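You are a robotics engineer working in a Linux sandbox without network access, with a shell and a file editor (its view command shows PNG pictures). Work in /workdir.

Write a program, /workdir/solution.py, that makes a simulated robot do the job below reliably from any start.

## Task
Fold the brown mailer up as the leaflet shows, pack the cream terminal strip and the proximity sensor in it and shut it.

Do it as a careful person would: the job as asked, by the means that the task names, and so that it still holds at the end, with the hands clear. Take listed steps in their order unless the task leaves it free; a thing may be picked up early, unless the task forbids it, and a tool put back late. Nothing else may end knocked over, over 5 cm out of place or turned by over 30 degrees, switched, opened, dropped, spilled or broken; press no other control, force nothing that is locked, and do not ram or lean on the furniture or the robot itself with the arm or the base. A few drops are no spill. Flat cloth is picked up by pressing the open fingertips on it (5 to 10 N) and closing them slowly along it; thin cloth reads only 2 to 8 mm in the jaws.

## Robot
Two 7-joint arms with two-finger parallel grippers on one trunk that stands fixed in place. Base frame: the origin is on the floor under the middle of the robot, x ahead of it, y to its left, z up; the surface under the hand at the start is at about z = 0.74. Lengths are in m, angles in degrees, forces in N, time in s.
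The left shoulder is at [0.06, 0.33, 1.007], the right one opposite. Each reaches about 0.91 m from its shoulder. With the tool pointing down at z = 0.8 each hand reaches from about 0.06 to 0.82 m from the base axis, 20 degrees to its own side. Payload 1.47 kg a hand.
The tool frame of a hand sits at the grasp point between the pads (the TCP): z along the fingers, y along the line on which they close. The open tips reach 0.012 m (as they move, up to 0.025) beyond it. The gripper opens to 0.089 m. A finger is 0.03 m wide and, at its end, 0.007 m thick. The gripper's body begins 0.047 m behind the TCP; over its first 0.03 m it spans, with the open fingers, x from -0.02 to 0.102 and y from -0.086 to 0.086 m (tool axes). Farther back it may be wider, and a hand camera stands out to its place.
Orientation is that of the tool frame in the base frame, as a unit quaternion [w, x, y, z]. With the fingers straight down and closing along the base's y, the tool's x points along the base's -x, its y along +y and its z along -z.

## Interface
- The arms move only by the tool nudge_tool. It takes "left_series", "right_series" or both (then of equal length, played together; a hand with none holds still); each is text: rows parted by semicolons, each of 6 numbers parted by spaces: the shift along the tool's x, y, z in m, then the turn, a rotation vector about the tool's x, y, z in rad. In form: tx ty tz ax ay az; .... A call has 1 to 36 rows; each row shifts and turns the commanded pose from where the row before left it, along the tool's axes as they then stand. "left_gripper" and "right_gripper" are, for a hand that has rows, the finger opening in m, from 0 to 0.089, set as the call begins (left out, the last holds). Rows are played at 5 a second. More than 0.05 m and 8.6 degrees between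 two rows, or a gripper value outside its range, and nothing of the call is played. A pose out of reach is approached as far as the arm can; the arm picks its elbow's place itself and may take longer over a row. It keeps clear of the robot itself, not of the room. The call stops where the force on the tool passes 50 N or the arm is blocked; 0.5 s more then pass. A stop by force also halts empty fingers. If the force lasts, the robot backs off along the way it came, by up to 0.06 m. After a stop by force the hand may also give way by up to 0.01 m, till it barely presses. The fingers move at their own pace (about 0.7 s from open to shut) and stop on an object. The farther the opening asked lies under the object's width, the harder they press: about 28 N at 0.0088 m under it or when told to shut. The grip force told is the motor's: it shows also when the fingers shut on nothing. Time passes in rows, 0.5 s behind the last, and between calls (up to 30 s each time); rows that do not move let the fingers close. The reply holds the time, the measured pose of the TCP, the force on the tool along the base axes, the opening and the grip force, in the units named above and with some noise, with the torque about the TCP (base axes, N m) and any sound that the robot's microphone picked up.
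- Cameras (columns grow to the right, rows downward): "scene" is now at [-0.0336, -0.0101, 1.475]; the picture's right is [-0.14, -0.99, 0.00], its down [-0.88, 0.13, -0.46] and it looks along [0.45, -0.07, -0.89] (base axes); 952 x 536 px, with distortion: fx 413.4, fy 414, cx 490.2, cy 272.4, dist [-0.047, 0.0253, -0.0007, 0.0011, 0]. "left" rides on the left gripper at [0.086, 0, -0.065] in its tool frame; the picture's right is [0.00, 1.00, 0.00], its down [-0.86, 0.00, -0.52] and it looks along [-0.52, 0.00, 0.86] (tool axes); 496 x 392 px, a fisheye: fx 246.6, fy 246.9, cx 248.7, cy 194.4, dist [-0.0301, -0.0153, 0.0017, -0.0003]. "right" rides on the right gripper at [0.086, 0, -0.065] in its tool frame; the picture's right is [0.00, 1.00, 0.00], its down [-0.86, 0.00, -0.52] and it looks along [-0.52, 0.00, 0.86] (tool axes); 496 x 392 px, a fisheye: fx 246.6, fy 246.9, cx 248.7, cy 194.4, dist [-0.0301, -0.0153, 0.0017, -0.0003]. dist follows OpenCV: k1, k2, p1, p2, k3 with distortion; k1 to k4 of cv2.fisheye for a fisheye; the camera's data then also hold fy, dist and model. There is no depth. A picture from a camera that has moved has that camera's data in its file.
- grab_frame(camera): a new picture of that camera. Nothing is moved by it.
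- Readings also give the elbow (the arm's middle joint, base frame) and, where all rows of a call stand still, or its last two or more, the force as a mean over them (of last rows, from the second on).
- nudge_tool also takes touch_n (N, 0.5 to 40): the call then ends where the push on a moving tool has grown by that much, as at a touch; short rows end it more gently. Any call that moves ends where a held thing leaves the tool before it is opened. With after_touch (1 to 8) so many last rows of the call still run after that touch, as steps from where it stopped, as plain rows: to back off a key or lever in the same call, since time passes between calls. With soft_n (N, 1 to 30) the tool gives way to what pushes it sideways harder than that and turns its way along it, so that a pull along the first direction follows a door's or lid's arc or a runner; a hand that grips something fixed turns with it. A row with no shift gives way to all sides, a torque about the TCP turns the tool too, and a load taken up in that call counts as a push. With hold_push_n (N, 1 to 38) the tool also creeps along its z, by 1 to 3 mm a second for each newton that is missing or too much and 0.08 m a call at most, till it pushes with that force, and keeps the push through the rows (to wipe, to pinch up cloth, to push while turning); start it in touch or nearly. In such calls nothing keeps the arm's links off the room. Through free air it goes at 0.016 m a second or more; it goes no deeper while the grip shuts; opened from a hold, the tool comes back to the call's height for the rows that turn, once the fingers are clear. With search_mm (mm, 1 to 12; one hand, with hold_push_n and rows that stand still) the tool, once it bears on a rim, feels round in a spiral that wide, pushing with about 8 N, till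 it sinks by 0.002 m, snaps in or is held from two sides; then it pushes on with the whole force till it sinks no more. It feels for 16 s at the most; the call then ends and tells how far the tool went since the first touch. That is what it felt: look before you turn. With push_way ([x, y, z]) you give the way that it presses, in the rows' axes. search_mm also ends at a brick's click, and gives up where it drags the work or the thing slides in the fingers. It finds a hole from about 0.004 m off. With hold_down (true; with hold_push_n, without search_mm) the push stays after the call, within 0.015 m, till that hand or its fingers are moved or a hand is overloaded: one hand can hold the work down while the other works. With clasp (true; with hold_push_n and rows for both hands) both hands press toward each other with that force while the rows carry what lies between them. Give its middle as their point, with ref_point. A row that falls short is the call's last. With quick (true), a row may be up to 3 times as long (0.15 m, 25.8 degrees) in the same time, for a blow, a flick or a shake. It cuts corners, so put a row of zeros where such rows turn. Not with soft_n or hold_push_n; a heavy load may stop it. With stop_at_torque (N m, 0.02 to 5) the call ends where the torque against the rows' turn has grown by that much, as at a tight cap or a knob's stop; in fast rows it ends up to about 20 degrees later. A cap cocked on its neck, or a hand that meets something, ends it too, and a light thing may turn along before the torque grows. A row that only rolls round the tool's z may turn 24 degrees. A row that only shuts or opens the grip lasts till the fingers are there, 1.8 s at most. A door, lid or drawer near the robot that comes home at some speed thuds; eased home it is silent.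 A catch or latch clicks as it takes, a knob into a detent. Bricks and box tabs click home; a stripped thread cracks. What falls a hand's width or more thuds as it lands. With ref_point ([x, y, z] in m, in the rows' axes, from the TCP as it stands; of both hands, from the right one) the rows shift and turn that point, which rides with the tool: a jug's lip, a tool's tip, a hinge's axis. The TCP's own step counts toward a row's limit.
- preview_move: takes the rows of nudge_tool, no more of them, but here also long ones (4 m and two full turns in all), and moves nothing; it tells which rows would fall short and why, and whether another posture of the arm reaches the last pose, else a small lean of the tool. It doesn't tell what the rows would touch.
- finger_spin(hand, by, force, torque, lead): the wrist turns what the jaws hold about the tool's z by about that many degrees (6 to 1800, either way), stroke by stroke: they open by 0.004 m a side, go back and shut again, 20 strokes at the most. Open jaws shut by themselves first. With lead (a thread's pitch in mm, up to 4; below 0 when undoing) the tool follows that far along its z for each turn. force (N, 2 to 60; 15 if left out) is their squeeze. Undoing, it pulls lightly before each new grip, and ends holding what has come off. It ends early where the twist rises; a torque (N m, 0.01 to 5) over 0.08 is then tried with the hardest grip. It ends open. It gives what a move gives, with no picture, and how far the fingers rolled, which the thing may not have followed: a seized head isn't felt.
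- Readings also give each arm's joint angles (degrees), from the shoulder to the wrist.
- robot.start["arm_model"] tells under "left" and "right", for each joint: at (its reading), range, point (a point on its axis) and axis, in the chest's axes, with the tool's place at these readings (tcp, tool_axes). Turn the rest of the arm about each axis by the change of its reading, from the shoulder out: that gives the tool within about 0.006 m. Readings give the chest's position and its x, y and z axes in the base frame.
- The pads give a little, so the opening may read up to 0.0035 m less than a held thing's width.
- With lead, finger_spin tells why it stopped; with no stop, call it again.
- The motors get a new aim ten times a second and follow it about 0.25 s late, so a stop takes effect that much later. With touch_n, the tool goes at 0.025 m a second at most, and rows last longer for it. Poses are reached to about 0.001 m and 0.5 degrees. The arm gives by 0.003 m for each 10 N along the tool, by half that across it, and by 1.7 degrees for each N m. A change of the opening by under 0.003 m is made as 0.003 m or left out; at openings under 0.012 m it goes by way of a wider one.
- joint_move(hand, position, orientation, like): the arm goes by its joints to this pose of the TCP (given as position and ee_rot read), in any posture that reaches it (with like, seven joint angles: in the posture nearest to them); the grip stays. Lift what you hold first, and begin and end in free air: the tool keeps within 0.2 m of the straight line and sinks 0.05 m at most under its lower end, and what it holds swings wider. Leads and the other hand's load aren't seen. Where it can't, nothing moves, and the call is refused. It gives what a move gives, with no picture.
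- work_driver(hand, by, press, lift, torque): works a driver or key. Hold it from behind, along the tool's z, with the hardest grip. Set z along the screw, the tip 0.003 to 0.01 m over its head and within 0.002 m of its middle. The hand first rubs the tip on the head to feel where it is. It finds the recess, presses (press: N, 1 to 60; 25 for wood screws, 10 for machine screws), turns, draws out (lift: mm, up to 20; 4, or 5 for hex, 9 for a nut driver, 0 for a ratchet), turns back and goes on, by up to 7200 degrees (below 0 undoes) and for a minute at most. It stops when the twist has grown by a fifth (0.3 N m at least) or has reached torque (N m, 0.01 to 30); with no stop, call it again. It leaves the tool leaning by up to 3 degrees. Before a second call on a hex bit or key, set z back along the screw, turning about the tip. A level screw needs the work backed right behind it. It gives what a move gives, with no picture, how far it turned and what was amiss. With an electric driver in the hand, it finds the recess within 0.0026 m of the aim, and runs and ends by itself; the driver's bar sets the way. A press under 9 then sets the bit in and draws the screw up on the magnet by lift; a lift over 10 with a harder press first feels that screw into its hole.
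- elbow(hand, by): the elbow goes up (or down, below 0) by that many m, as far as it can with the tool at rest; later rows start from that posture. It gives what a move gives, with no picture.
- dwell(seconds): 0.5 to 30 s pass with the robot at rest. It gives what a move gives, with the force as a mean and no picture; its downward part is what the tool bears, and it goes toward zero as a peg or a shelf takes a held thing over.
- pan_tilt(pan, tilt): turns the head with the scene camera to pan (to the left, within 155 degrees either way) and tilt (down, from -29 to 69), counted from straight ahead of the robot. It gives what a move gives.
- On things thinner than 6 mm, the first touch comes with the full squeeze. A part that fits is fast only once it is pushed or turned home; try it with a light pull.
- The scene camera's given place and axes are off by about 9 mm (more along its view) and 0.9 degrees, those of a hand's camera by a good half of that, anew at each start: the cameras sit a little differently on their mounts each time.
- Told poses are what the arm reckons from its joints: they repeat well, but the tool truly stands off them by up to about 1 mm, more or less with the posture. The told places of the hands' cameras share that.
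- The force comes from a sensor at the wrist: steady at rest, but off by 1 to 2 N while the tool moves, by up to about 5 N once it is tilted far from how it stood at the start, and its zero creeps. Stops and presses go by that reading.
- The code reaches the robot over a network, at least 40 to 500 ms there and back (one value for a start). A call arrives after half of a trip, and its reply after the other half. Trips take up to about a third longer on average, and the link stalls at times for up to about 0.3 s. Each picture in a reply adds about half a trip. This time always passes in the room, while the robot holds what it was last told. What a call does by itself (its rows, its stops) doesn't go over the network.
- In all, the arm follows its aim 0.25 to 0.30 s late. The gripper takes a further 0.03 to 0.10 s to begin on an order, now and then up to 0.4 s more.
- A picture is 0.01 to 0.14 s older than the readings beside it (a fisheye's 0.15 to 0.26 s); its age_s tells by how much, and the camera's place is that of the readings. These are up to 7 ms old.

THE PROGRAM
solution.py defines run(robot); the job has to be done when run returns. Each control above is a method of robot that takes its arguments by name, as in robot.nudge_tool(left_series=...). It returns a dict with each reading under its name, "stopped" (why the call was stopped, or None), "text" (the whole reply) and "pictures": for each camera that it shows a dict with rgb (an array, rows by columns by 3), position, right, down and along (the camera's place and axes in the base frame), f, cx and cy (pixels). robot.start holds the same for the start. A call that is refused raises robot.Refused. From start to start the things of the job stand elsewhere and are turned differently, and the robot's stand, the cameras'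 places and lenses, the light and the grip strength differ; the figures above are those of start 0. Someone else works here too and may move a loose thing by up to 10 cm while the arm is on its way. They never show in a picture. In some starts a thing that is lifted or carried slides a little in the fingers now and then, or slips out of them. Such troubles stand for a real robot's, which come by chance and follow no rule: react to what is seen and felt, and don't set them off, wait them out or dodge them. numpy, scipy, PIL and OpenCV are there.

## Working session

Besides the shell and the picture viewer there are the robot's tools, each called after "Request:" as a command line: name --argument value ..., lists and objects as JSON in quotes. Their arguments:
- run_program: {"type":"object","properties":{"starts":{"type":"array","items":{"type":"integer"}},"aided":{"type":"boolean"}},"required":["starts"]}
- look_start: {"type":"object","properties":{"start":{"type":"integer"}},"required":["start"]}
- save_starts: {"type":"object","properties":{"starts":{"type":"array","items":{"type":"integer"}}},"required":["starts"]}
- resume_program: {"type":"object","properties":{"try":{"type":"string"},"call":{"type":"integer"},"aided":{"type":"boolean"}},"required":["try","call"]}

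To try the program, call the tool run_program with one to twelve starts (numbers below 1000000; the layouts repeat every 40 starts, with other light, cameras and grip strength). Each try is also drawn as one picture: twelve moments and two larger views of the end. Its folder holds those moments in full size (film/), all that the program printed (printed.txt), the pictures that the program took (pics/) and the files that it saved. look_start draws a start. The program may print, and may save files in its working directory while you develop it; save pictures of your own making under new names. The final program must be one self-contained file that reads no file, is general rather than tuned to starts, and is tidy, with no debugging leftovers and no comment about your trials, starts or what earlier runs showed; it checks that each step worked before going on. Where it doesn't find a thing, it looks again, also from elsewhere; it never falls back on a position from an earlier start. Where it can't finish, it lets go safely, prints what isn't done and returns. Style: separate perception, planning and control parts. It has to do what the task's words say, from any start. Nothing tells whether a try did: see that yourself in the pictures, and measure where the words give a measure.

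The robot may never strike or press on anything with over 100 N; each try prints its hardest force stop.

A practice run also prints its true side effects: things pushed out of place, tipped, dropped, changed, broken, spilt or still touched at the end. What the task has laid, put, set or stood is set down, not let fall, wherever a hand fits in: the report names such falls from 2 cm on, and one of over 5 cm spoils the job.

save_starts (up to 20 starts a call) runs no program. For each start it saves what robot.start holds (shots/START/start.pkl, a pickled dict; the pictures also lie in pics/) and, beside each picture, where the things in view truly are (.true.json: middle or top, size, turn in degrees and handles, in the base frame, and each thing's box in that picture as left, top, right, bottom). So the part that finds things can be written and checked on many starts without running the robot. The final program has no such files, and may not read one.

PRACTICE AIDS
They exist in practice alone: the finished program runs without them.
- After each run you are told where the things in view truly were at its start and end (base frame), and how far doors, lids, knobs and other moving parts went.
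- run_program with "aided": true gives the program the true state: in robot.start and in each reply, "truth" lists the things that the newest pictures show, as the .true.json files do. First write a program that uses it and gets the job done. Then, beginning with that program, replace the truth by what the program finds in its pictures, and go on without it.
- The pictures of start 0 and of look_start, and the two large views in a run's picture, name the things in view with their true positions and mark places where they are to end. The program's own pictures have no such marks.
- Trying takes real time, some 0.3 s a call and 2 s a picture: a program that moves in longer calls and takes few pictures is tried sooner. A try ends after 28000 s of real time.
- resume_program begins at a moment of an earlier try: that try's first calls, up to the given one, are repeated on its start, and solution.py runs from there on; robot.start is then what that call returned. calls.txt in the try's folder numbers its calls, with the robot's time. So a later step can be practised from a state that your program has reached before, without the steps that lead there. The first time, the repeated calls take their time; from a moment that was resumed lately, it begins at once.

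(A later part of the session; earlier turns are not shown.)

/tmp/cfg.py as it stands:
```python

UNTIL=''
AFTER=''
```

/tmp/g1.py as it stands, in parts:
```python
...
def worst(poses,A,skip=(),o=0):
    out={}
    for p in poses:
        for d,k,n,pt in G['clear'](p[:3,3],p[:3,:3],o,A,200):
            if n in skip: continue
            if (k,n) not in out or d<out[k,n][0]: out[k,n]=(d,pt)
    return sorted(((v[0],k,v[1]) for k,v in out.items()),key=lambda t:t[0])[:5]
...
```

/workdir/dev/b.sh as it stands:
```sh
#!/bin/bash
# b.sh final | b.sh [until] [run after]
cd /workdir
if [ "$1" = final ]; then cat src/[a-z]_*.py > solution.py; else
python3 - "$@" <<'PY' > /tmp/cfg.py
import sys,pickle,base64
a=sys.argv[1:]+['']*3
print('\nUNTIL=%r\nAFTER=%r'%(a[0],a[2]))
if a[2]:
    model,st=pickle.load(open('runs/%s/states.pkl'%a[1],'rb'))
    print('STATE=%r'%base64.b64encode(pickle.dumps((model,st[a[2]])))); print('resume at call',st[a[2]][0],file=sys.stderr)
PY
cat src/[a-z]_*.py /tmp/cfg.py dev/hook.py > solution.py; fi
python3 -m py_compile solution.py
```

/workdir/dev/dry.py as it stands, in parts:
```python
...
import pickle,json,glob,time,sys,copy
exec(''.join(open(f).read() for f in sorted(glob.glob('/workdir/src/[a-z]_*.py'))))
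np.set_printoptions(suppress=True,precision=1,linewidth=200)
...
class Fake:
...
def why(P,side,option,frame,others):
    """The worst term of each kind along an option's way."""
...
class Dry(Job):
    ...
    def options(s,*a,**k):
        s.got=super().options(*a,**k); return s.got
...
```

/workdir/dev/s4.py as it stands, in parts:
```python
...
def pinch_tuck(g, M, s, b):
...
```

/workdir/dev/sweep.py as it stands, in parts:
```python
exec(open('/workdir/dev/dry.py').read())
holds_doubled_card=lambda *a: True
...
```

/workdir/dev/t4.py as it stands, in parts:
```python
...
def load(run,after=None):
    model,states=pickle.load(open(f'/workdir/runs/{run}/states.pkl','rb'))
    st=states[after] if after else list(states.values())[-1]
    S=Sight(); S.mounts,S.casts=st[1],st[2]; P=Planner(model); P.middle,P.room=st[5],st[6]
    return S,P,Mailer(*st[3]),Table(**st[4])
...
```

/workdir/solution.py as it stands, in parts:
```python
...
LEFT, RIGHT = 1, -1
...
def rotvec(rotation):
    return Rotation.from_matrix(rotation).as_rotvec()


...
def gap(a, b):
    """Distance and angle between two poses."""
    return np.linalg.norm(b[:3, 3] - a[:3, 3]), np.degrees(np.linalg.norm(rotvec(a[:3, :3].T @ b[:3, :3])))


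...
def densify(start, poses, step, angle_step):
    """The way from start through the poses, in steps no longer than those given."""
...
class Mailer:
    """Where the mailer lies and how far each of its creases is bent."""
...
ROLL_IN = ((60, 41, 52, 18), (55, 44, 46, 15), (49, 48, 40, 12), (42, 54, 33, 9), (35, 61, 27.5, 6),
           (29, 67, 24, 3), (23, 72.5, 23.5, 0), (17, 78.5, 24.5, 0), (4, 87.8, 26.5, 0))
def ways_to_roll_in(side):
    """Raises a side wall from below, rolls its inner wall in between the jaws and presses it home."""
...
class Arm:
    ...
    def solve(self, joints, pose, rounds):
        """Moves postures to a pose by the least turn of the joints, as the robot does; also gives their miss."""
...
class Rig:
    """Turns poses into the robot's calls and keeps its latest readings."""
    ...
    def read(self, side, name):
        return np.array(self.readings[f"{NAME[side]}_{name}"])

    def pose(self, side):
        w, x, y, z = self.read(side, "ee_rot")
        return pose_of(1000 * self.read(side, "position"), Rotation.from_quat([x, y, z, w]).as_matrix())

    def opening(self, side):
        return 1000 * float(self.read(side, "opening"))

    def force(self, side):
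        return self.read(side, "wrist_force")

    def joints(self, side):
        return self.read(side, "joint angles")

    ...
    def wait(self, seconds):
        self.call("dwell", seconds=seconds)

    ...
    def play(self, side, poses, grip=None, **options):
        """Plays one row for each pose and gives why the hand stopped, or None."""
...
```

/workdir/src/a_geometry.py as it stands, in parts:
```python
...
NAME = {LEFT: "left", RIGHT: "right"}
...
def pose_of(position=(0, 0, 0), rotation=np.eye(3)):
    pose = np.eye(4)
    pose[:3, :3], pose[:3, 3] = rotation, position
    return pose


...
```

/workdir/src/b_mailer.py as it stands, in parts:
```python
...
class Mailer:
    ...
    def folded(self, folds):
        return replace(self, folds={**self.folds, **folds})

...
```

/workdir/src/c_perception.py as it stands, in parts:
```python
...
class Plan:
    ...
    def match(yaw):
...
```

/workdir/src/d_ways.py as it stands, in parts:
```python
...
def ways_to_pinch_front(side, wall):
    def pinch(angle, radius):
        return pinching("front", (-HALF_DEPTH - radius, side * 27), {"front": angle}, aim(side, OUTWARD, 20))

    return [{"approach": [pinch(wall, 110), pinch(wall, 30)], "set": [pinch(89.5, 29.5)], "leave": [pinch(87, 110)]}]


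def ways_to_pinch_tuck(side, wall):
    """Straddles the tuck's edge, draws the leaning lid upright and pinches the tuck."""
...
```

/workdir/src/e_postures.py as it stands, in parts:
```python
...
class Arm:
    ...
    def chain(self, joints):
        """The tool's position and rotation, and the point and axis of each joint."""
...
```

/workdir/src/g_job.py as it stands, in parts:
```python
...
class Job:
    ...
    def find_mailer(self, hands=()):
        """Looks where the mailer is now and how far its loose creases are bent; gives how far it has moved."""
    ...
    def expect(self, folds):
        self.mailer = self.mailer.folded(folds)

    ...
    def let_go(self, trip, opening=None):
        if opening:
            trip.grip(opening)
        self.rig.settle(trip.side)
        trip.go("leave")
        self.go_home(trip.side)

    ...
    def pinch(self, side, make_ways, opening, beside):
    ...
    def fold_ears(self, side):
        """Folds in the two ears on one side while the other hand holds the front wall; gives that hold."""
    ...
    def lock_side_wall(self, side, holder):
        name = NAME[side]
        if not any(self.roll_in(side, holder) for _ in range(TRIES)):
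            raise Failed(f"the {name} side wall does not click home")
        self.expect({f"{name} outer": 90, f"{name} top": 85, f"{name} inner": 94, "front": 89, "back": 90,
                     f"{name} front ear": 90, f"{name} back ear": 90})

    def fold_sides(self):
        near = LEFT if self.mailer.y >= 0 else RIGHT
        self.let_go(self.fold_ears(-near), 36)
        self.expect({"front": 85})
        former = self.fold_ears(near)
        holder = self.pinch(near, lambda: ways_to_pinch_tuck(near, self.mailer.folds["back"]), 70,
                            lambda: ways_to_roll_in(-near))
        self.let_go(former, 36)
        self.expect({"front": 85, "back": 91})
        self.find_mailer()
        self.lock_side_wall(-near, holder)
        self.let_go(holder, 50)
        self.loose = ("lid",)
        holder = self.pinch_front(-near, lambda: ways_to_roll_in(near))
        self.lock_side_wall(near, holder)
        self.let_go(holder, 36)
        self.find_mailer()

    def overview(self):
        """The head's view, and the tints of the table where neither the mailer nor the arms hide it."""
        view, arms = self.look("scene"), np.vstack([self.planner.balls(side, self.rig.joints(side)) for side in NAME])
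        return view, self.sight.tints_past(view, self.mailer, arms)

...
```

```bash
cd /workdir; cat > dev/roll_probe.py <<'E'
def run(robot):
    np.set_printoptions(suppress=True, precision=1, linewidth=200)
    rig = Rig(robot); side = RIGHT
    rig.wait(0.5)
    def truth():
        T = {}
        for c in ('scene', 'left', 'right'):
            for t in robot.grab_frame(camera=c).get('truth') or []: T[t['name']] = t
        return T
    T = truth(); m = T['brown mailer']
    true = Mailer(1000 * m['centre'][0], 1000 * m['centre'][1], (m['yaw'] + 180) % 180 - 90).frame
    ways = ways_to_roll_in(side)
    way = min(ways, key=lambda w: gap(true @ w['over'][-1], rig.pose(side))[1])
    frame = rig.pose(side) @ np.linalg.inv(way['over'][-1])
    print('way', [w is way for w in ways].index(True), 'true', m['centre'], m['yaw'], 'frame off', np.linalg.solve(true, frame)[:3, 3], np.degrees(rotvec(np.linalg.solve(true, frame)[:3, :3])))
    def show(tag, T):
        print(tag, 'o%.1f' % rig.opening(side), 'fR', true[:3, :3].T @ rig.force(side), 'fL', true[:3, :3].T @ rig.force(-side), T['brown mailer']['centre'] if 'brown mailer' in T else '',
              ' '.join('%s=%.0f' % (''.join(w[0] for w in k.split()[2:]), t['now']) for k, t in T.items() if 'now' in t and 'left' not in k))
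    show('over', T)
    for (opening, *_), pose in zip(ROLL_IN[:7], way['roll']):
        stopped = rig.play(side, densify(rig.aims[side], [frame @ pose], 4, 6), opening)
        show(opening, truth())
        if stopped: print(stopped); break
E
cat src/[a-z]_*.py dev/roll_probe.py > solution.py
```

```text
(no output)
```

Request:
resume_program --try "058_start165" --call 209 --aided true

```text
start 165: the program ran to its end; ended at 675 s after 28 calls; force stops 0; side effects: spares box front is still touched; spares box right side is still touched; spares box right inner is still touched; picture: runs/059_start165/film.png
truly, at the start (base frame, m): brown mailer middle [0.374, -0.154, 0.741], turned -83.0 degrees; cream terminal strip middle [0.373, 0.235, 0.748], turned 81.0 degrees; brown mailer inside top [0.378, -0.154, 0.743], turned -83.0 degrees; proximity sensor middle [0.35, -0.442, 0.752], turned -86.0 degrees; brown mailer right inner wall middle [0.396, -0.347, 0.741], turned to 0.0 degrees (shut 90.0, open 0.0); brown mailer right wall top middle [0.392, -0.313, 0.741], turned to 0.0 degrees (shut 90.0, open 0.0); yellow cloth middle [0.516, -0.58, 0.757], its own corners [[0.617, -0.554, 0.748], [0.596, -0.635, 0.741], [0.464, -0.615, 0.741], [0.467, -0.479, 0.741]], 29% lying open; brown mailer right back ear middle [0.473, -0.258, 0.741], turned to 0.0 degrees (shut 90.0, open 0.0); brown mailer right outer wall middle [0.388, -0.278, 0.741], turned to -0.0 degrees (shut 90.0, open 0.0); brown mailer left inner wall middle [0.351, 0.039, 0.741], turned to 0.0 degrees (shut 90.0, open 0.0); brown mailer left wall top middle [0.355, 0.005, 0.741], turned to 0.0 degrees (shut 90.0, open 0.0); brown mailer left outer wall middle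 [0.359, -0.03, 0.741], turned to -0.0 degrees (shut 90.0, open 0.0); brown mailer left back ear middle [0.446, -0.03, 0.741], turned to 0.0 degrees (shut 90.0, open 0.0); brown mailer right lid wing middle [0.56, -0.238, 0.741], turned to 0.0 degrees (shut 90.0, open 0.0); brown mailer left front ear middle [0.274, -0.05, 0.741], turned to -0.0 degrees (shut 90.0, open 0.0); brown mailer right front ear middle [0.301, -0.278, 0.741], turned to -0.0 degrees (shut 90.0, open 0.0)
truly, at the end (base frame, m): brown mailer middle [0.446, -0.057, 0.745], turned -92.0 degrees; cream terminal strip middle [0.373, 0.235, 0.748], turned 81.0 degrees; brown mailer inside top [0.45, -0.057, 0.746], turned -92.0 degrees; proximity sensor middle [0.35, -0.442, 0.752], turned -86.0 degrees; brown mailer right wall top middle [0.443, -0.145, 0.808], turned to 99.1 degrees (shut 90.0, open 0.0); brown mailer right outer wall middle [0.443, -0.149, 0.778], turned to 90.3 degrees (shut 90.0, open 0.0); brown mailer right inner wall middle [0.444, -0.129, 0.779], turned to 55.8 degrees (shut 90.0, open 0.0); brown mailer front wall middle [0.39, -0.055, 0.775], turned to 90.0 degrees (shut 90.0, open 0.0); brown mailer left front ear middle [0.417, 0.035, 0.773], turned to 89.5 degrees (shut 90.0, open 0.0); brown mailer right back ear middle [0.476, -0.147, 0.777], turned to 89.8 degrees (shut 90.0, open 0.0); brown mailer left inner wall middle [0.448, 0.03, 0.776], turned to 94.0 degrees (shut 90.0, open 0.0); brown mailer left wall top middle [0.448, 0.034, 0.807], turned to 85.3 degrees (shut 90.0, open 0.0); brown mailer left outer wall middle [0.449, 0.037, 0.775], turned to 89.6 degrees (shut 90.0, open 0.0); brown mailer left back ear middle [0.481, 0.033, 0.775], turned to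 89.5 degrees (shut 90.0, open 0.0); brown mailer right lid wing middle [0.502, -0.162, 0.865], turned to 0.2 degrees (shut 90.0, open 0.0); brown mailer back wall middle [0.504, -0.058, 0.777], turned to 87.9 degrees (shut 90.0, open 0.0)
truly, parts that move: brown mailer right inner wall turns from 90 (shut) to 0 (open) degrees: 0 at the start, 0 to 55.8 on the way, 55.8 at the end; brown mailer right wall top turns from 90 (shut) to 0 (open) degrees: 0 at the start, 0 to 99.4 on the way, 99.1 at the end; brown mailer right back ear turns from 90 (shut) to 0 (open) degrees: 0 at the start, -4.9 to 135.8 on the way, 89.8 at the end; brown mailer right outer wall turns from 90 (shut) to 0 (open) degrees: -0 at the start, -0 to 90.4 on the way, 90.3 at the end; brown mailer left inner wall turns from 90 (shut) to 0 (open) degrees: 0 at the start, 0 to 109.4 on the way, 94 at the end; brown mailer left wall top turns from 90 (shut) to 0 (open) degrees: 0 at the start, 0 to 99.1 on the way, 85.3 at the end; brown mailer left outer wall turns from 90 (shut) to 0 (open) degrees: -0 at the start, -0 to 90.4 on the way, 89.6 at the end; brown mailer left back ear turns from 90 (shut) to 0 (open) degrees: 0 at the start, -4.9 to 133.9 on the way, 89.5 at the end
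way 1 true [0.443, -0.058, 0.742] -93.0 frame off [ 3.2 -0.5 -0.2] [-0.1 -0.1  0.6]
over o59.6 fR [-0.1 -0.8  1.4] fL [-0.2  0.1 -0.2] [0.443, -0.058, 0.742] rwt=85 riw=9 fw=90 rfe=90 row=90 rbe=90 rlw=0
60 o59.6 fR [0.8 0.  1.6] fL [-0.6  0.8  0.1] [0.443, -0.058, 0.742] rwt=99 riw=11 rfe=90 fw=90 row=90 rbe=90 rlw=0
55 o55.2 fR [0.9 0.5 1.6] fL [-0.8 -0.4 -0.1] [0.443, -0.058, 0.742] rwt=99 riw=18 rfe=90 row=90 fw=90 rbe=90 rlw=0
49 o49.2 fR [-0.7 -1.4  2.6] fL [-1.1  1.6  0.6] [0.443, -0.058, 0.742] rwt=99 rfe=90 riw=23 row=90 fw=90 rbe=90 rlw=0
42 o40.8 fR [ 2.  -3.4  1.1] fL [-2.   3.8  0.4] [0.443, -0.057, 0.742] rwt=99 rfe=90 riw=32 row=90 fw=90 rbe=90 rlw=0 bw=88
35 o34.4 fR [ 1.7 -4.1  0.3] fL [-2.4  4.   0.6] [0.442, -0.057, 0.742] rwt=99 riw=41 row=90 fw=90 rbe=90 rlw=0 bw=88
29 o28.0 fR [-0.5 -0.9  0. ] fL [-0.4  1.4 -0.3] [0.446, -0.057, 0.745] rwt=99 row=90 riw=56 fw=90 rbe=90 rlw=0 bw=88
stopped in row 1 (right hand): the held thing left the tool; the commanded pose is now the measured one
```

```bash
cd /workdir; dev/b.sh final; ls runs/059_start165/pics | grep png | tail -21 | tr '\n' ' '; python3 - <<'E'
from PIL import Image, ImageDraw
import numpy as np,glob
fs=sorted(glob.glob('runs/059_start165/pics/*.png'))
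sc=[f for f in fs if 'scene' in f][-7:]; lf=[f for f in fs if 'left' in f][-7:]; rt=[f for f in fs if 'right' in f][-7:]
W,H=450,350
im=Image.new('RGB',(3*W,2*H))
for r,(l,crop) in enumerate(((sc,(450,180,630,320)),(rt,(100,60,400,340)))):
  for c,i in enumerate((1,4,6)):
    p=Image.open(l[i]).convert('RGB').crop(crop).resize((W,H),Image.BICUBIC); p=Image.fromarray((255*(np.array(p)/255)**.6).astype('uint8')); ImageDraw.Draw(p).text((5,5),l[i][-14:],fill=(255,0,0))
    im.paste(p,(c*W,r*H))
im.save('/tmp/m.png')
E
```

```text
255_scene.png 256_left.png 257_right.png 259_scene.png 260_left.png 261_right.png 263_scene.png 264_left.png 265_right.png 267_scene.png 268_left.png 269_right.png 271_scene.png 272_left.png 273_right.png 275_scene.png 276_left.png 277_right.png 279_scene.png 280_left.png 281_right.png 
```

View /tmp/m.png

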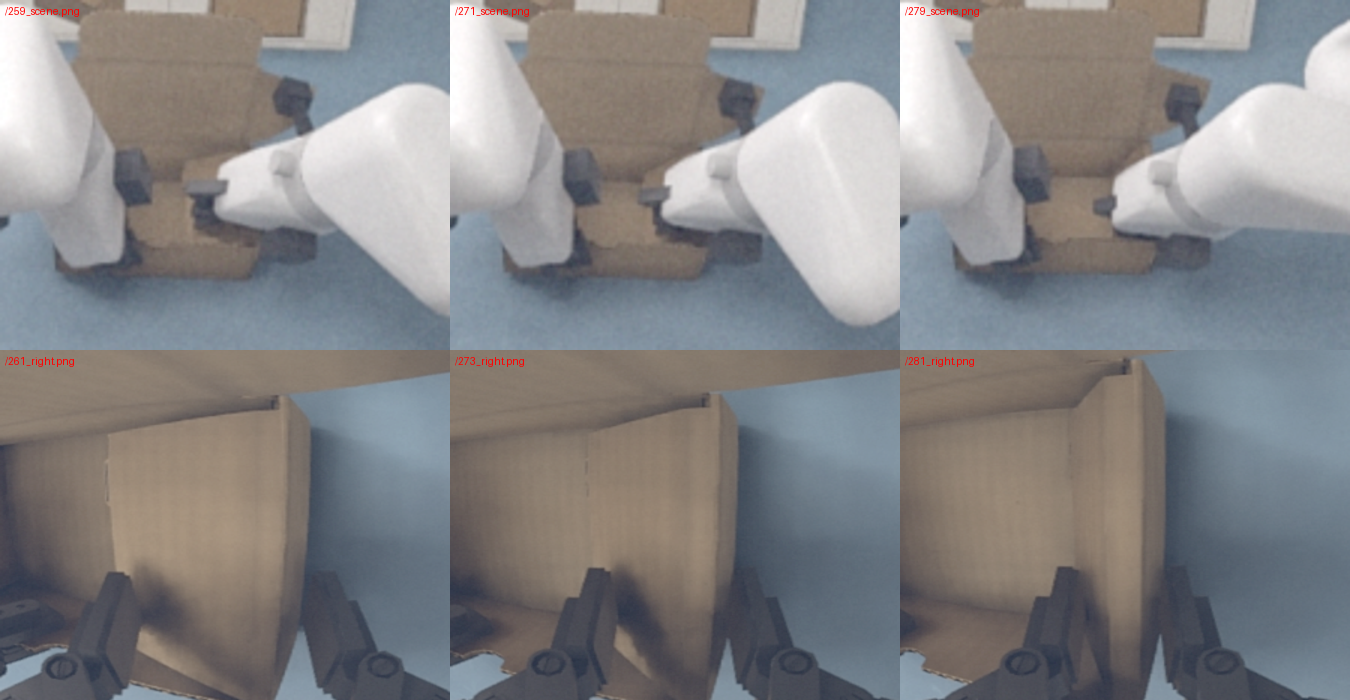

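```bash
cd /workdir; cat > dev/roll_probe.py <<'E'
def run(robot):
    np.set_printoptions(suppress=True, precision=1, linewidth=200)
    rig = Rig(robot); side = RIGHT
    rig.wait(0.5)
    way = ways_to_roll_in(side)[1]
    frame = rig.pose(side) @ np.linalg.inv(way['over'][-1])
    print('L', rig.joints(LEFT), 'R', rig.joints(side), rig.read(side, 'elbow'))
    for (opening, *_), pose in zip(ROLL_IN[:8], way['roll']):
        t = rig.readings['time_s']
        for _ in range(2):
            stopped = rig.play(side, densify(rig.aims[side], [frame @ pose], 4, 6), opening)
            print(opening, 'dt %.1f' % (rig.readings['time_s'] - t), rig.joints(side), 'off', frame[:3, :3].T @ (rig.pose(side)[:3, 3] - (frame @ pose)[:3, 3]), rig.force(side), stopped and stopped[:70],
                  [l for l in rig.readings['text'].splitlines() if ':' not in l[:24] or l.startswith(('note', 'heard'))])
            if not stopped or 'left the tool' not in stopped: break
        if stopped: break
E
cat src/[a-z]_*.py dev/roll_probe.py > solution.py; python3 - <<'E'
import pickle
s=pickle.load(open('/workdir/shots/5/start.pkl','rb')); print(s['arm_model']['right']['range'])
E
```

```text
[[-175.0, 175.0], [-116.0, 118.0], [-175.0, 175.0], [-3.0, 181.0], [-175.0, 175.0], [-95.0, 178.0], [-175.0, 175.0]]
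```

Request:
resume_program --try "058_start165" --call 209 --aided false

```text
start 165: the program ran to its end; ended at 666 s after 10 calls; force stops 0; side effects: spares box front is still touched; spares box right side is still touched; spares box right inner is still touched; picture: runs/060_start165/film.png
truly, at the start (base frame, m): brown mailer middle [0.374, -0.154, 0.741], turned -83.0 degrees; cream terminal strip middle [0.373, 0.235, 0.748], turned 81.0 degrees; brown mailer inside top [0.378, -0.154, 0.743], turned -83.0 degrees; proximity sensor middle [0.35, -0.442, 0.752], turned -86.0 degrees; brown mailer right inner wall middle [0.396, -0.347, 0.741], turned to 0.0 degrees (shut 90.0, open 0.0); brown mailer right wall top middle [0.392, -0.313, 0.741], turned to 0.0 degrees (shut 90.0, open 0.0); yellow cloth middle [0.516, -0.58, 0.757], its own corners [[0.617, -0.554, 0.748], [0.596, -0.635, 0.741], [0.464, -0.615, 0.741], [0.467, -0.479, 0.741]], 29% lying open; brown mailer right back ear middle [0.473, -0.258, 0.741], turned to 0.0 degrees (shut 90.0, open 0.0); brown mailer right outer wall middle [0.388, -0.278, 0.741], turned to -0.0 degrees (shut 90.0, open 0.0); brown mailer left inner wall middle [0.351, 0.039, 0.741], turned to 0.0 degrees (shut 90.0, open 0.0); brown mailer left wall top middle [0.355, 0.005, 0.741], turned to 0.0 degrees (shut 90.0, open 0.0); brown mailer left outer wall middle [0.359, -0.03, 0.741], turned to -0.0 degrees (shut 90.0, open 0.0); brown mailer left back ear middle [0.446, -0.03, 0.741], turned to 0.0 degrees (shut 90.0, open 0.0); brown mailer right lid wing middle [0.56, -0.238, 0.741], turned to 0.0 degrees (shut 90.0, open 0.0); brown mailer left front ear middle [0.274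, -0.05, 0.741], turned to -0.0 degrees (shut 90.0, open 0.0); brown mailer right front ear middle [0.301, -0.278, 0.741], turned to -0.0 degrees (shut 90.0, open 0.0)
truly, at the end (base frame, m): brown mailer middle [0.442, -0.058, 0.742], turned -93.0 degrees; cream terminal strip middle [0.373, 0.235, 0.748], turned 81.0 degrees; brown mailer inside top [0.446, -0.058, 0.744], turned -93.0 degrees; proximity sensor middle [0.35, -0.442, 0.752], turned -86.0 degrees; brown mailer right front ear middle [0.407, -0.146, 0.772], turned to 89.5 degrees (shut 90.0, open 0.0); brown mailer right inner wall middle [0.438, -0.138, 0.776], turned to 83.2 degrees (shut 90.0, open 0.0); brown mailer right outer wall middle [0.438, -0.151, 0.774], turned to 89.0 degrees (shut 90.0, open 0.0); brown mailer right wall top middle [0.438, -0.148, 0.806], turned to 83.6 degrees (shut 90.0, open 0.0); brown mailer front wall middle [0.386, -0.055, 0.773], turned to 89.9 degrees (shut 90.0, open 0.0); brown mailer right back ear middle [0.471, -0.149, 0.774], turned to 89.4 degrees (shut 90.0, open 0.0); brown mailer left front ear middle [0.415, 0.034, 0.772], turned to 89.5 degrees (shut 90.0, open 0.0); brown mailer left inner wall middle [0.446, 0.029, 0.775], turned to 94.0 degrees (shut 90.0, open 0.0); brown mailer left wall top middle [0.446, 0.033, 0.805], turned to 85.3 degrees (shut 90.0, open 0.0); brown mailer left outer wall middle [0.446, 0.036, 0.774], turned to 89.6 degrees (shut 90.0, open 0.0); brown mailer left back ear middle [0.479, 0.031, 0.773], turned to 89.5 degrees (shut 90.0, open 0.0); brown mailer right lid wing middle [0.497, -0.165, 0.861], turned to 0.2 degrees (shut 90.0, open 0.0)
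truly, parts that move: brown mailer right inner wall turns from 90 (shut) to 0 (open) degrees: 0 at the start, 0 to 83.2 on the way, 83.2 at the end; brown mailer right wall top turns from 90 (shut) to 0 (open) degrees: 0 at the start, 0 to 99.5 on the way, 83.6 at the end; brown mailer right back ear turns from 90 (shut) to 0 (open) degrees: 0 at the start, 0 to 90 on the way, 89.4 at the end; brown mailer right outer wall turns from 90 (shut) to 0 (open) degrees: -0 at the start, -0 to 90.4 on the way, 89 at the end; brown mailer left inner wall turns from 90 (shut) to 0 (open) degrees: 0 at the start, 0 to 94 on the way, 94 at the end; brown mailer left wall top turns from 90 (shut) to 0 (open) degrees: 0 at the start, 0 to 85.3 on the way, 85.3 at the end; brown mailer left outer wall turns from 90 (shut) to 0 (open) degrees: -0 at the start, -0 to 89.6 on the way, 89.6 at the end; brown mailer left back ear turns from 90 (shut) to 0 (open) degrees: 0 at the start, 0 to 89.5 on the way, 89.5 at the end
L [ 53.8  14.1  -8.5 135.   45.6  23.3  92.1] R [ 117.6   -6.8 -104.6  158.8  -52.6   -8.5   71.1] [ 0.1 -0.3  1.3]
60 dt 1.8 [ 147.9   -5.2 -128.9  161.   -27.7  -10.8   51.9] off [ 0.7  0.  -0. ] [ 0.6 -0.5  1.3] None ["right joints allow a turn about the tool's z of: [220.0, -270.0]"]
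55 dt 1.7 [ 164.4   -3.2 -139.9  161.2  -12.9   -8.4   42.1] off [0.4 0.6 0.2] [0.7 0.3 1.7] None ["right joints allow a turn about the tool's z of: [260.0, -240.0]"]
49 dt 1.9 [ 173.7   -2.6 -147.1  161.1   -6.2   -7.5   37.3] off [0.5 0.2 2.1] [0.4 0.1 0.4] None ["right joints allow a turn about the tool's z of: [200.0, -240.0]"]
42 dt 1.9 [ 176.4   -2.1 -149.3  161.4   -3.9   -7.2   35.6] off [ 0.  -0.2  6.3] [ 2.1 -2.2  1.7] None ["right joints allow a turn about the tool's z of: [190.0, -230.0]"]
35 dt 1.3 [ 175.7   -1.6 -148.3  161.5   -2.1   -6.2   33.8] off [-0.8 -0.8  9.2] [ 1.7 -3.6  2.4] None ["right joints allow a turn about the tool's z of: [180.0, -260.0]"]
29 dt 1.9 [ 175.3   -1.3 -148.1  161.7   -2.3   -6.    33.5] off [-1.3 -1.2 11.1] [ 0.9 -1.   0.2] stopped in row 1 (right hand): the held thing left the tool; the comma ["right joints allow a turn about the tool's z of: [170.0, -270.0]", 'stopped in row 1 (right hand): the held thing left the tool; the commanded pose is now the measured one']
29 dt 5.2 [ 138.   -10.8 -115.6  150.5  -73.7   15.5   93.5] off [0.1 1.3 0.4] [-0.1  0.7  0.5] None ["right joints allow a turn about the tool's z of: [80.0, -270.0]"]
23 dt 1.7 [ 138.2  -10.5 -113.9  150.2  -70.3   18.7   91.3] off [0.2 1.7 0.8] [-0.1  2.8  0.8] None ["right joints allow a turn about the tool's z of: [90.0, -270.0]"]
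17 dt 1.8 [ 136.9   -9.8 -113.2  150.6  -68.8   17.7   89.7] off [0.3 2.3 0.7] [0.2 3.  0.4] None ["right joints allow a turn about the tool's z of: [90.0, -270.0]"]
```

```bash
cd /workdir; dev/b.sh final; cat > /tmp/q.py <<'E'
exec(open('/workdir/dev/dry.py').read())
d=Dry(5,(444,-58,-3)); d.planner.middle=-60
d.mailer=d.mailer.folded({'back':80}); d.fold_sides(); d.show('165',0)
P=d.planner; fr=d.mailer.frame; other=np.array([53.8,14.1,-8.5,135,45.6,23.3,92.1]); ways=ways_to_roll_in(RIGHT)
for o in P.options(RIGHT,ways,fr,d.rig.joints(RIGHT),{None:other})[:7]:
    print([w is o.way for w in ways].index(True),'%.1f'%o.cost,o.at_home.round(),o.at_work.round(),why(P,RIGHT,o,fr,{None:other}))
E
python3 /tmp/q.py | cut -c1-230; ls runs/*/joints.pkl | wc -l; cat dev/sweep.py | head -30
```

```text
165 max 6.1 other 48@roll_in body 87@pinch_front limit 16@roll_in fold 8@pinch_front miss -0@roll_in
     pinch_front r way 0 cost 1.4 [-59. -26.  30. 124.  32.  86.  55.] 
     fold_ears l way 0 cost 0.9 [-12. -24.  -2. 139.  56.  78. 159.] 
     pinch_front l way 0 cost 1.3 [ 51. -40. -43. 130.  -8.  73. 101.] 
     fold_ears r way 0 cost 0.6 [-24. -18.  -6. 133.  52.  84. 154.] 
     fold_sides r way 0 cost 2.1 [  7. -25. -24. 126.  11.  76.  77.] 
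     roll_in l way 0 cost 1.8 [  77.  -84.  -64.  141.  -28.   58. -143.] 
     pinch_front l way 0 cost 6.1 [ 41. -33. -37. 128.   1.  76.  95.] 
     roll_in r way 1 cost 5.4 [ 22. -31. -44. 139.  41.  62. -25.] miss 3@approach wrist 4@roll
1 5.5 [ 22. -31. -44. 139.  41.  62. -25.] [135.  24. -96. 155.  37.  16.  10.] miss 3@approach wrist 4@roll
1 6.1 [ 18. -30. -41. 139.  44.  63. -26.] [136.  23. -96. 155.  35.  15.  12.] wrist 4@roll
1 6.5 [ 14. -28. -37. 139.  46.  65. -28.] [136.  22. -97. 155.  33.  15.  13.] wrist 4@roll
1 8.0 [ -3. -23. -23. 138.  52.  71. -33.] [136.  22. -97. 155.  33.  15.  13.] wrist 4@roll miss 2@roll
0 8.7 [-106.  -38.   57.  128.   70.  118.  130.] [-58. -58.  87. 143.  70.  57. 164.] body 3@press limit 3@leave
1 9.8 [-12. -22. -16. 137.  55.  74. -35.] [136.  22. -97. 155.  33.  15.  13.] wrist 4@roll miss 2@roll
1 10.3 [-14. -22. -15. 137.  55.  74. -35.] [136.  22. -97. 155.  33.  15.  13.] wrist 4@roll miss 3@roll
42
exec(open('/workdir/dev/dry.py').read())
holds_doubled_card=lambda *a: True
Job.measure_lid=lambda s: 90
def rest(j):
    j.raise_back_wall(); j.fold_sides(); j.fold_flaps(); j.shut()
if sys.argv[1]=='0':
  for x in map(int,sys.argv[2:]):
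    for y,yaw in ((0,-8),(15,9),(-90,-7),(-90,0),(-170,-7),(90,8)):
        j=Dry(6,(x,y,yaw)); j.rig.opening=lambda side: 7.0
        j.mailer=j.mailer.folded({'lid':0})
        rest(j); j.show((x,y,yaw),6)
else:
  for n in range(int(sys.argv[2]),int(sys.argv[3])):
    j=Dry(n); m=j.mailer; j.raise_front_wall(); j.show((n,round(m.x),round(m.y),m.yaw),6)
```

```bash
cd /workdir; cat > /tmp/j.py <<'E'
import glob,pickle,re,numpy as np,collections
rows=[]; steps=collections.defaultdict(list)
for f in sorted(glob.glob('runs/*/joints.pkl')):
    d=f[:-11]; J={n:(s,q) for n,s,q in pickle.load(open(f,'rb'))}
    L=open(d+'/log.txt').read().splitlines(); plan=None; cur=None
    for l in L:
        if l.strip().startswith('PLAN'): plan=l.split()[1:6]; continue
        m=re.match(r'\s*(\d+)\s+\d+s (\S+)\s+([lr]) ',l)
        if not m: continue
        n=int(m[1]); w=m[2]
        if n in J and w.split('/')[0] not in('swing','go_home','set_out'): steps[w.split('/')[0]].append((J[n][1][5],J[n][1][3],d[5:]))
        if w=='roll_in/over': cur=[d[5:],plan,[]]; rows.append(cur)
        if w.startswith('roll_in') and cur and n in J and m[3]==cur[1][0][0]: cur[2].append(J[n][1])
        if w=='let_go/leave': cur=None
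print(len(rows),collections.Counter(r[1][2] for r in rows))
for d,p,q in rows:
    q=np.array(q)
    if q[:,5].min()<25 or p[2]=='1': print(d,p[0],'way',p[2],'cost',p[4],'j6min',q[:,5].min(),'j4max',q[:,3].max(),'j1',q[:,0].min(),q[:,0].max())
for w,v in steps.items():
    a=np.array([x[:2] for x in v]); 
    if a[:,0].min()<20: print(w,len(v),'j6 min',a[:,0].min(),'n<20',(a[:,0]<20).sum(),'n<8',(a[:,0]<8).sum(),sorted({x[2] for x in v if x[0]<8})[:6])
E
python3 /tmp/j.py
```

```text
84 Counter({'0': 55, '1': 29})
047_start13 right way 1 cost 1.8 j6min 22.0 j4max 150.0 j1 -68.0 -51.0
047_start16 left way 1 cost 1.4 j6min 17.0 j4max 138.0 j1 -86.0 -62.0
047_start16 right way 1 cost 1.7 j6min -5.0 j4max 146.0 j1 4.0 114.0
047_start20 left way 0 cost 1.8 j6min 24.0 j4max 138.0 j1 136.0 153.0
047_start20 right way 1 cost 2.3 j6min -9.0 j4max 157.0 j1 -35.0 147.0
047_start25 right way 0 cost 1.7 j6min 20.0 j4max 140.0 j1 132.0 152.0
048_start16 left way 1 cost 1.3 j6min 16.0 j4max 138.0 j1 -89.0 -62.0
048_start16 right way 1 cost 1.7 j6min -57.0 j4max 134.0 j1 -24.0 -3.0
048_start41 left way 0 cost 2.0 j6min 13.0 j4max 141.0 j1 146.0 162.0
048_start41 right way 1 cost 1.5 j6min 15.0 j4max 156.0 j1 -53.0 -36.0
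048_start42 right way 1 cost 1.9 j6min -8.0 j4max 153.0 j1 -18.0 148.0
048_start42 left way 1 cost 3.0 j6min -0.0 j4max 152.0 j1 -56.0 -34.0
048_start43 right way 1 cost 2.1 j6min -6.0 j4max 153.0 j1 -24.0 154.0
048_start8 left way 0 cost 1.7 j6min 24.0 j4max 135.0 j1 142.0 159.0
048_start8 right way 1 cost 2.0 j6min 12.0 j4max 156.0 j1 -54.0 -35.0
049_start44 right way 1 cost 1.3 j6min 17.0 j4max 138.0 j1 -88.0 -63.0
049_start45 left way 0 cost 1.9 j6min 23.0 j4max 136.0 j1 140.0 158.0
049_start45 right way 1 cost 1.9 j6min 21.0 j4max 153.0 j1 -59.0 -43.0
049_start47 left way 0 cost 1.9 j6min 22.0 j4max 129.0 j1 154.0 167.0
049_start47 right way 1 cost 1.7 j6min 19.0 j4max 158.0 j1 -56.0 -40.0
049_start49 left way 0 cost 2.3 j6min 17.0 j4max 128.0 j1 166.0 174.0
049_start49 right way 1 cost 2.5 j6min 42.0 j4max 166.0 j1 77.0 94.0
049_start51 right way 0 cost 1.8 j6min 13.0 j4max 146.0 j1 132.0 156.0
049_start51 left way 1 cost 1.8 j6min 14.0 j4max 155.0 j1 -50.0 -33.0
055_start55 right way 1 cost 5.5 j6min -4.0 j4max 152.0 j1 56.0 143.0
055_start55 left way 1 cost 4.0 j6min 36.0 j4max 155.0 j1 109.0 127.0
055_start57 left way 0 cost 2.5 j6min 12.0 j4max 137.0 j1 156.0 169.0
055_start57 right way 1 cost 2.1 j6min 27.0 j4max 156.0 j1 96.0 112.0
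055_start58 right way 1 cost 3.6 j6min 4.0 j4max 144.0 j1 64.0 126.0
055_start59 left way 0 cost 1.8 j6min 20.0 j4max 140.0 j1 133.0 152.0
055_start61 left way 0 cost 1.8 j6min 22.0 j4max 132.0 j1 149.0 166.0
055_start61 right way 1 cost 2.6 j6min 56.0 j4max 160.0 j1 96.0 114.0
055_start62 right way 1 cost 2.8 j6min 8.0 j4max 138.0 j1 77.0 120.0
055_start63 right way 1 cost 3.8 j6min 3.0 j4max 135.0 j1 67.0 116.0
055_start69 left way 1 cost 2.0 j6min -5.0 j4max 145.0 j1 11.0 106.0
056_start71 right way 1 cost 2.2 j6min -5.0 j4max 146.0 j1 8.0 111.0
056_start72 right way 1 cost 2.5 j6min 40.0 j4max 158.0 j1 99.0 117.0
056_start73 left way 0 cost 2.0 j6min 18.0 j4max 133.0 j1 152.0 165.0
056_start73 right way 1 cost 2.3 j6min 25.0 j4max 152.0 j1 102.0 118.0
056_start74 left way 1 cost 14.6 j6min 9.0 j4max 153.0 j1 -54.0 -36.0
056_start75 right way 1 cost 3.4 j6min 4.0 j4max 142.0 j1 79.0 130.0
approach 648 j6 min 11.0 n<20 18 n<8 0 []
lift_front_edge 466 j6 min 17.0 n<20 17 n<8 0 []
raise_front_wall 415 j6 min 10.0 n<20 37 n<8 0 []
let_go 926 j6 min -60.0 n<20 54 n<8 16 ['048_start16', '048_start41', '048_start6', '049_start45', '049_start50', '049_start51']
pinch 414 j6 min 11.0 n<20 21 n<8 0 []
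roll_in 2075 j6 min -57.0 n<20 318 n<8 125 ['047_start16', '047_start20', '048_start16', '048_start41', '048_start42', '048_start43']
lay_in 506 j6 min 13.0 n<20 4 n<8 0 []
shut 70 j6 min 9.0 n<20 3 n<8 0 []
tuck_in 93 j6 min 1.0 n<20 10 n<8 6 ['048_start41', '048_start6', '049_start45', '049_start50', '049_start51', '049_start54']
lower_lid 64 j6 min -17.0 n<20 18 n<8 7 ['055_start62', '055_start67', '055_start68', '056_start72', '056_start74', '056_start75']
```

```bash
cd /workdir; cat > /tmp/q.py <<'E'
exec(open('/workdir/dev/dry.py').read())
from multiprocessing import Pool
d=Dry(5,(444,-58,-3)); P=d.planner
def trace(side,o,fr):
    arm=P.arms[side]; q=o.at_home[None]; p0,R0,_,_=arm.chain(q); pose=pose_of(p0[0],R0[0]); Q=[]
    for name,leg in o.way.items():
        for p in densify(pose,[fr@x for x in leg],28,7):
            q,miss=arm.solve(q,p,3)
            if name!='approach': Q.append(q[0])
        pose=fr@leg[-1]
    return np.array(Q)
def one(a):
    x,y,yaw=a; m=Mailer(x,y,yaw); P.middle=y; fr=m.frame
    h=P.options(LEFT,ways_to_pinch_front(LEFT,89),fr,d.rig.joints(LEFT),{None:d.rig.joints(RIGHT)})[0]
    s='%d %4d %2d |'%a
    for way in ways_to_roll_in(RIGHT):
        os_=P.options(RIGHT,[way],fr,d.rig.joints(RIGHT),{None:h.at_work})
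        T=[(o,trace(RIGHT,o,fr)) for o in os_[:25]]
        good=[(o,Q) for o,Q in T if Q[:,5].min()>15 and np.ptp(Q[:,0])<60]
        o,Q=T[0]; s+=' best %4.1f j6 %3.0f dj1 %3.0f'%(o.cost,Q[:,5].min(),np.ptp(Q[:,0]))
        s+=(' good %4.1f |'%good[0][0].cost) if good else ' good    - |'
    return s
with Pool(2) as p:
    for s in p.map(one,[(x,y,yaw) for x in (415,445,515) for y in (-140,-60,-20,20,60) for yaw in (-5,5)]): print(s)
E
time python3 /tmp/q.py
```

```text
415 -140 -5 | best  5.6 j6  35 dj1  30 good  5.6 | best 12.3 j6 -11 dj1  94 good 22.7 |
415 -140  5 | best  4.0 j6  36 dj1  29 good  4.0 | best  9.4 j6  -6 dj1 110 good 17.5 |
415  -60 -5 | best  7.2 j6  50 dj1  35 good  7.2 | best 11.2 j6 -16 dj1  97 good 19.1 |
415  -60  5 | best  3.9 j6  43 dj1  29 good  3.9 | best  6.1 j6  -4 dj1  94 good  6.7 |
415  -20 -5 | best 15.7 j6  72 dj1  64 good 39.0 | best 17.4 j6  15 dj1  27 good 17.4 |
415  -20  5 | best  4.7 j6  44 dj1  34 good  4.7 | best  3.9 j6  16 dj1  23 good  3.9 |
415   20 -5 | best 19.9 j6  82 dj1  50 good 19.9 | best 23.1 j6  21 dj1  28 good 23.1 |
415   20  5 | best 14.9 j6  94 dj1  55 good 14.9 | best  4.5 j6  -2 dj1 108 good  4.7 |
415   60 -5 | best 21.9 j6  23 dj1  76 good 76.3 | best 19.8 j6  11 dj1  76 good 36.9 |
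415   60  5 | best 15.1 j6 100 dj1  44 good 15.1 | best  3.5 j6   8 dj1  73 good  6.4 |
445 -140 -5 | best  2.6 j6  39 dj1  28 good  2.6 | best  8.6 j6  -5 dj1  39 good 12.8 |
445 -140  5 | best  5.9 j6  44 dj1 101 good 52.1 | best  5.5 j6  -2 dj1  85 good  5.9 |
445  -60 -5 | best  9.8 j6  55 dj1  79 good 12.0 | best  6.5 j6  14 dj1  23 good 14.3 |
445  -60  5 | best  4.1 j6  48 dj1  87 good 36.2 | best  3.3 j6  31 dj1  28 good  3.3 |
445  -20 -5 | best 16.1 j6  71 dj1  61 good 37.3 | best  5.7 j6  -5 dj1 113 good  8.1 |
445  -20  5 | best  5.9 j6  46 dj1  80 good 37.7 | best  2.8 j6  33 dj1  29 good  2.8 |
445   20 -5 | best 18.8 j6  91 dj1  45 good 18.8 | best  5.6 j6  -4 dj1  99 good 10.3 |
445   20  5 | best 12.6 j6  93 dj1  52 good 12.6 | best  3.4 j6   5 dj1  91 good 12.6 |
445   60 -5 | best 21.5 j6  22 dj1  71 good 61.8 | best  7.7 j6  -3 dj1  79 good 33.0 |
445   60  5 | best 12.3 j6 100 dj1  41 good 12.3 | best  3.9 j6   1 dj1  98 good  8.1 |
515 -140 -5 | best  3.4 j6  47 dj1  82 good 45.9 | best  3.2 j6   6 dj1 106 good  4.8 |
515 -140  5 | best  4.2 j6  37 dj1  90 good 55.0 | best  3.7 j6   1 dj1 104 good 42.8 |
515  -60 -5 | best  4.5 j6  53 dj1  68 good 37.4 | best  3.1 j6   5 dj1  92 good  4.8 |
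515  -60  5 | best  1.2 j6  50 dj1  74 good 45.2 | best  2.9 j6   6 dj1 106 good 36.8 |
515  -20 -5 | best  6.3 j6  70 dj1  53 good  6.3 | best  3.5 j6   3 dj1  91 good  9.7 |
515  -20  5 | best  2.0 j6  68 dj1  61 good 36.9 | best  1.1 j6  27 dj1  74 good 33.4 |
515   20 -5 | best  7.5 j6  91 dj1  38 good  7.5 | best  3.4 j6   4 dj1  79 good  9.5 |
515   20  5 | best  2.2 j6  92 dj1  45 good  2.2 | best  1.7 j6  16 dj1  73 good 10.4 |
515   60 -5 | best 17.9 j6   6 dj1  72 good 34.8 | best  3.0 j6   6 dj1  64 good 12.3 |
515   60  5 | best  4.7 j6  99 dj1  36 good  4.7 | best  1.3 j6  20 dj1  63 good  7.1 |
real	0m45.852s
user	1m23.757s
sys	0m0.188s
```

```bash
cd /workdir; cat > /tmp/q.py <<'E'
import sys,re
src=open('/workdir/dev/dry.py').read()
for a in sys.argv[1:]:
    old,new=a.split('=>'); src=src.replace("glob.glob('/workdir/src/[a-z]_*.py'))))","glob.glob('/workdir/src/[a-z]_*.py'))).replace(%r,%r))"%(old,new),1)
exec(src)
from multiprocessing import Pool
_nt=Fake.nudge_tool
def watch(s,k,miss,_w=Fake.watch):
    _w(s,k,miss)
    if getattr(s,'tag','')=='roll_in': s.Q.setdefault(k,[]).append(s.q[k].copy())
Fake.watch=watch; Fake.Q={}
def one(a):
    d=Dry(5,a); d.fake.Q={}; d.mailer=d.mailer.folded({'back':80}); d.fold_sides(); s='%d %4d %2d'%a
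    for h,l in zip(d.log,d.log[1:]):
        if l[0]=='roll_in':
            Q=np.array(d.fake.Q[1 if l[1]=='l' else -1]); s+=' | %s w%d c%4.1f j6 %3.0f dj1 %3.0f %s'%(l[1],l[2],l[3],Q[:,5].min(),np.ptp(Q[:,0]),re.sub(r'@\w+','',l[5]))
    return s+' || other %.0f body %.0f'%(d.fake.worst['other'][0],d.fake.worst['body'][0])
with Pool(2) as p:
    for s in p.map(one,[(x,y,yaw) for x in (420,445,470,515) for y,yaw in ((-140,-6),(-60,-3),(-20,-6),(-15,0),(-20,5))]): print(s)
E
time python3 /tmp/q.py '(25 - joints[:, 5]) / 15=>(22 - joints[:, 5]) / 6'
```

```text
420 -140 -6 | l w0 c 2.3 j6  24 dj1 116  | r w0 c 5.0 j6  36 dj1  98 room 2 fold 4 limit 2 || other 54 body 46
420  -60 -3 | l w0 c 1.9 j6  22 dj1 104  | r w0 c 6.0 j6  44 dj1  98 fold 2 body 3 limit 4 || other 54 body 22
420  -20 -6 | l w0 c 2.3 j6  22 dj1 120  | r w0 c16.6 j6  45 dj1 142 fold 13 body 12 limit 5 || other 54 body -37
420  -15  0 | l w0 c 1.7 j6  22 dj1  90  | r w1 c 9.3 j6  21 dj1  85 fold 6 || other 48 body 33
420  -20  5 | l w0 c 2.0 j6  19 dj1  87  | r w0 c 5.2 j6  17 dj1 122 miss 3 limit 4 || other 54 body 81
445 -140 -6 | l w0 c 2.4 j6  22 dj1 132  | r w0 c 2.6 j6  42 dj1 111  || other 54 body 33
445  -60 -3 | l w0 c 1.9 j6  23 dj1 117  | r w1 c11.3 j6  34 dj1 105 fold 8 body 3 || other 48 body 11
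445  -20 -6 | l w0 c 2.3 j6  23 dj1 131  | r w1 c10.5 j6  17 dj1  83 fold 6 || other 48 body 24
445  -15  0 | l w0 c 1.7 j6  22 dj1 104  | r w0 c 7.5 j6  46 dj1 156 limit 6 miss 2 || other 54 body 19
445  -20  5 | l w0 c 2.0 j6  22 dj1  89  | r w1 c 3.3 j6  28 dj1  97 fold 2 body 2 || other 48 body 33
470 -140 -6 | l w0 c 2.5 j6  22 dj1 141  | r w0 c 3.2 j6  48 dj1 178 room 2 miss 70 limit 6 wrist 1 || other 54 body 27
470  -60 -3 | l w0 c 1.8 j6  22 dj1 135  | r w1 c 5.5 j6  31 dj1 106 fold 3 body 1 || other 48 body 24
470  -20 -6 | l w0 c 2.4 j6  24 dj1 136  | r w1 c12.2 j6  27 dj1 105 fold 8 body 3 || other 48 body 19
470  -15  0 | l w0 c 1.7 j6  22 dj1 124  | r w1 c 6.2 j6  10 dj1 121 fold 2 wrist 4 || other 48 body 61
470  -20  5 | l w0 c 2.0 j6  20 dj1  95  | r w0 c 4.4 j6  49 dj1 168 limit 2 || other 54 body 28
515 -140 -6 | l w1 c 2.7 j6  19 dj1 138  | r w0 c 3.1 j6  46 dj1 168 room 2 limit 1 || other 54 body 29
515  -60 -3 | l w0 c 1.8 j6  25 dj1 141  | r w1 c 3.2 j6  16 dj1 163  || other 48 body 71
515  -20 -6 | l w0 c 2.6 j6  28 dj1 135  | r w1 c 5.2 j6  10 dj1  93  || other 48 body 81
515  -15  0 | l w0 c 1.6 j6  24 dj1 139  | r w0 c 3.8 j6  53 dj1 156 body 3 limit 1 || other 54 body 10
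515  -20  5 | l w0 c 1.9 j6  23 dj1 127  | r w1 c 1.6 j6  21 dj1 170  || other 48 body 83
real	1m43.346s
user	3m0.384s
sys	0m0.326s
```

```bash
cd /workdir; python3 - <<'E'
p='src/g_job.py'; s=open(p).read()
old=s[s.index("    def fold_sides(self):"):s.index("    def overview(self):")]
new='''    def pinch_tuck(self, side):
        """Holds the mailer by the top of its upright lid, which leaves the other arm room for its side wall."""
        def ways():
            return ways_to_pinch_tuck(side, self.mailer.folds["back"] + self.mailer.folds.get("lid", 0))

        return self.pinch(side, ways, 70, lambda: ways_to_roll_in(-side))

    def fold_sides(self):
        near = LEFT if self.mailer.y >= 0 else RIGHT
        self.let_go(self.fold_ears(-near), 36)
        self.expect({"front": 85})
        former = self.fold_ears(near)
        holder = self.pinch_tuck(near)
        self.let_go(former, 36)
        self.expect({"front": 85, "back": 91})
        self.lock_side_wall(-near, holder)
        self.loose = ("lid",)
        self.lock_side_wall(near, self.pinch_tuck(-near))
        self.find_mailer()

'''
s=s.replace(old,new)
s=s.replace('''        name = NAME[side]
        if not any(self.roll_in''','''        name = NAME[side]
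        self.find_mailer()
        if not any(self.roll_in''')
s=s.replace('''f"{name} front ear": 90, f"{name} back ear": 90})
''','''f"{name} front ear": 90, f"{name} back ear": 90})
        self.let_go(holder, 50)
''')
open(p,'w').write(s)
E
sed -i 's/for x in (420,445,470,515) for y,yaw in ((-140,-6),(-60,-3),(-20,-6),(-15,0),(-20,5))/for x in (415,445,515) for y,yaw in ((-160,-6),(-100,0),(-60,-3),(-20,-8),(-15,0),(-20,6))/' /tmp/q.py; time python3 /tmp/q.py '(25 - joints[:, 5]) / 15=>(22 - joints[:, 5]) / 6'
```

```text
415 -160 -6 | l w0 c 3.0 j6  28 dj1 134 height 2 limit 2 | r w0 c 6.7 j6  34 dj1  84 room 5 fold 6 limit 1 || other 80 body 47
415 -100  0 | l w0 c 3.7 j6  20 dj1 124 height 2 | r w0 c 4.1 j6  41 dj1  99 fold 1 body 2 || other 80 body 39
415  -60 -3 | l w0 c 1.9 j6  31 dj1 118  | r w0 c 6.2 j6  47 dj1 104 fold 3 body 4 limit 4 || other 80 body 11
415  -20 -8 | l w0 c 2.7 j6  35 dj1 117  | r w0 c22.3 j6  44 dj1 141 fold 21 body 11 limit 6 || other 80 body -34
415  -15  0 | l w0 c 1.7 j6  32 dj1 119  | r w0 c10.0 j6  48 dj1 158 fold 3 body 4 limit 5 || other 80 body 1
415  -20  6 | l w0 c 2.1 j6  27 dj1 121  | r w0 c 4.6 j6  43 dj1 120 miss 3 limit 3 || other 80 body 26
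445 -160 -6 | l w0 c 3.5 j6  30 dj1 139 height 2 limit 2 | r w0 c 6.0 j6  34 dj1  91 room 5 fold 1 limit 1 || other 80 body 51
445 -100  0 | l w0 c 3.2 j6  19 dj1 126 height 2 | r w0 c 3.6 j6  34 dj1 101 limit 1 || other 80 body 59
445  -60 -3 | l w0 c 1.9 j6  30 dj1 137  | r w1 c11.3 j6  30 dj1 102 fold 8 body 3 || other 80 body 23
445  -20 -8 | l w1 c 2.7 j6  31 dj1 116  | r w1 c15.5 j6  17 dj1  82 fold 10 || other 81 body 31
445  -15  0 | l w0 c 1.7 j6  32 dj1 120  | r w0 c 7.5 j6  49 dj1 155 limit 6 miss 2 || other 80 body 3
445  -20  6 | l w0 c 2.1 j6  24 dj1 122  | r w0 c 5.3 j6  41 dj1 168 limit 3 || other 80 body 48
515 -160 -6 | l w1 c 1.8 j6  27 dj1 255  | r w1 c 5.4 j6  13 dj1 119 room 2 wrist 4 || other 38 body 42
515 -100  0 | l w0 c 2.2 j6  23 dj1 149  | r w0 c 1.6 j6  53 dj1 174  || other 80 body 48
515  -60 -3 | l w0 c 1.8 j6  32 dj1 137  | r w1 c 3.2 j6  15 dj1 169  || other 48 body 59
515  -20 -8 | l w0 c 1.9 j6  93 dj1  50  | r w1 c15.3 j6   2 dj1 141 wrist 12 other 4 || other 18 body 28
515  -15  0 | l w0 c 1.6 j6  30 dj1 126  | r w0 c 3.8 j6  53 dj1 156 body 3 limit 1 || other 80 body 10
515  -20  6 | l w0 c 2.0 j6  20 dj1 131  | r w1 c 1.6 j6  30 dj1 167  || other 80 body 55
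real	1m21.459s
user	2m38.713s
sys	0m0.274s
```

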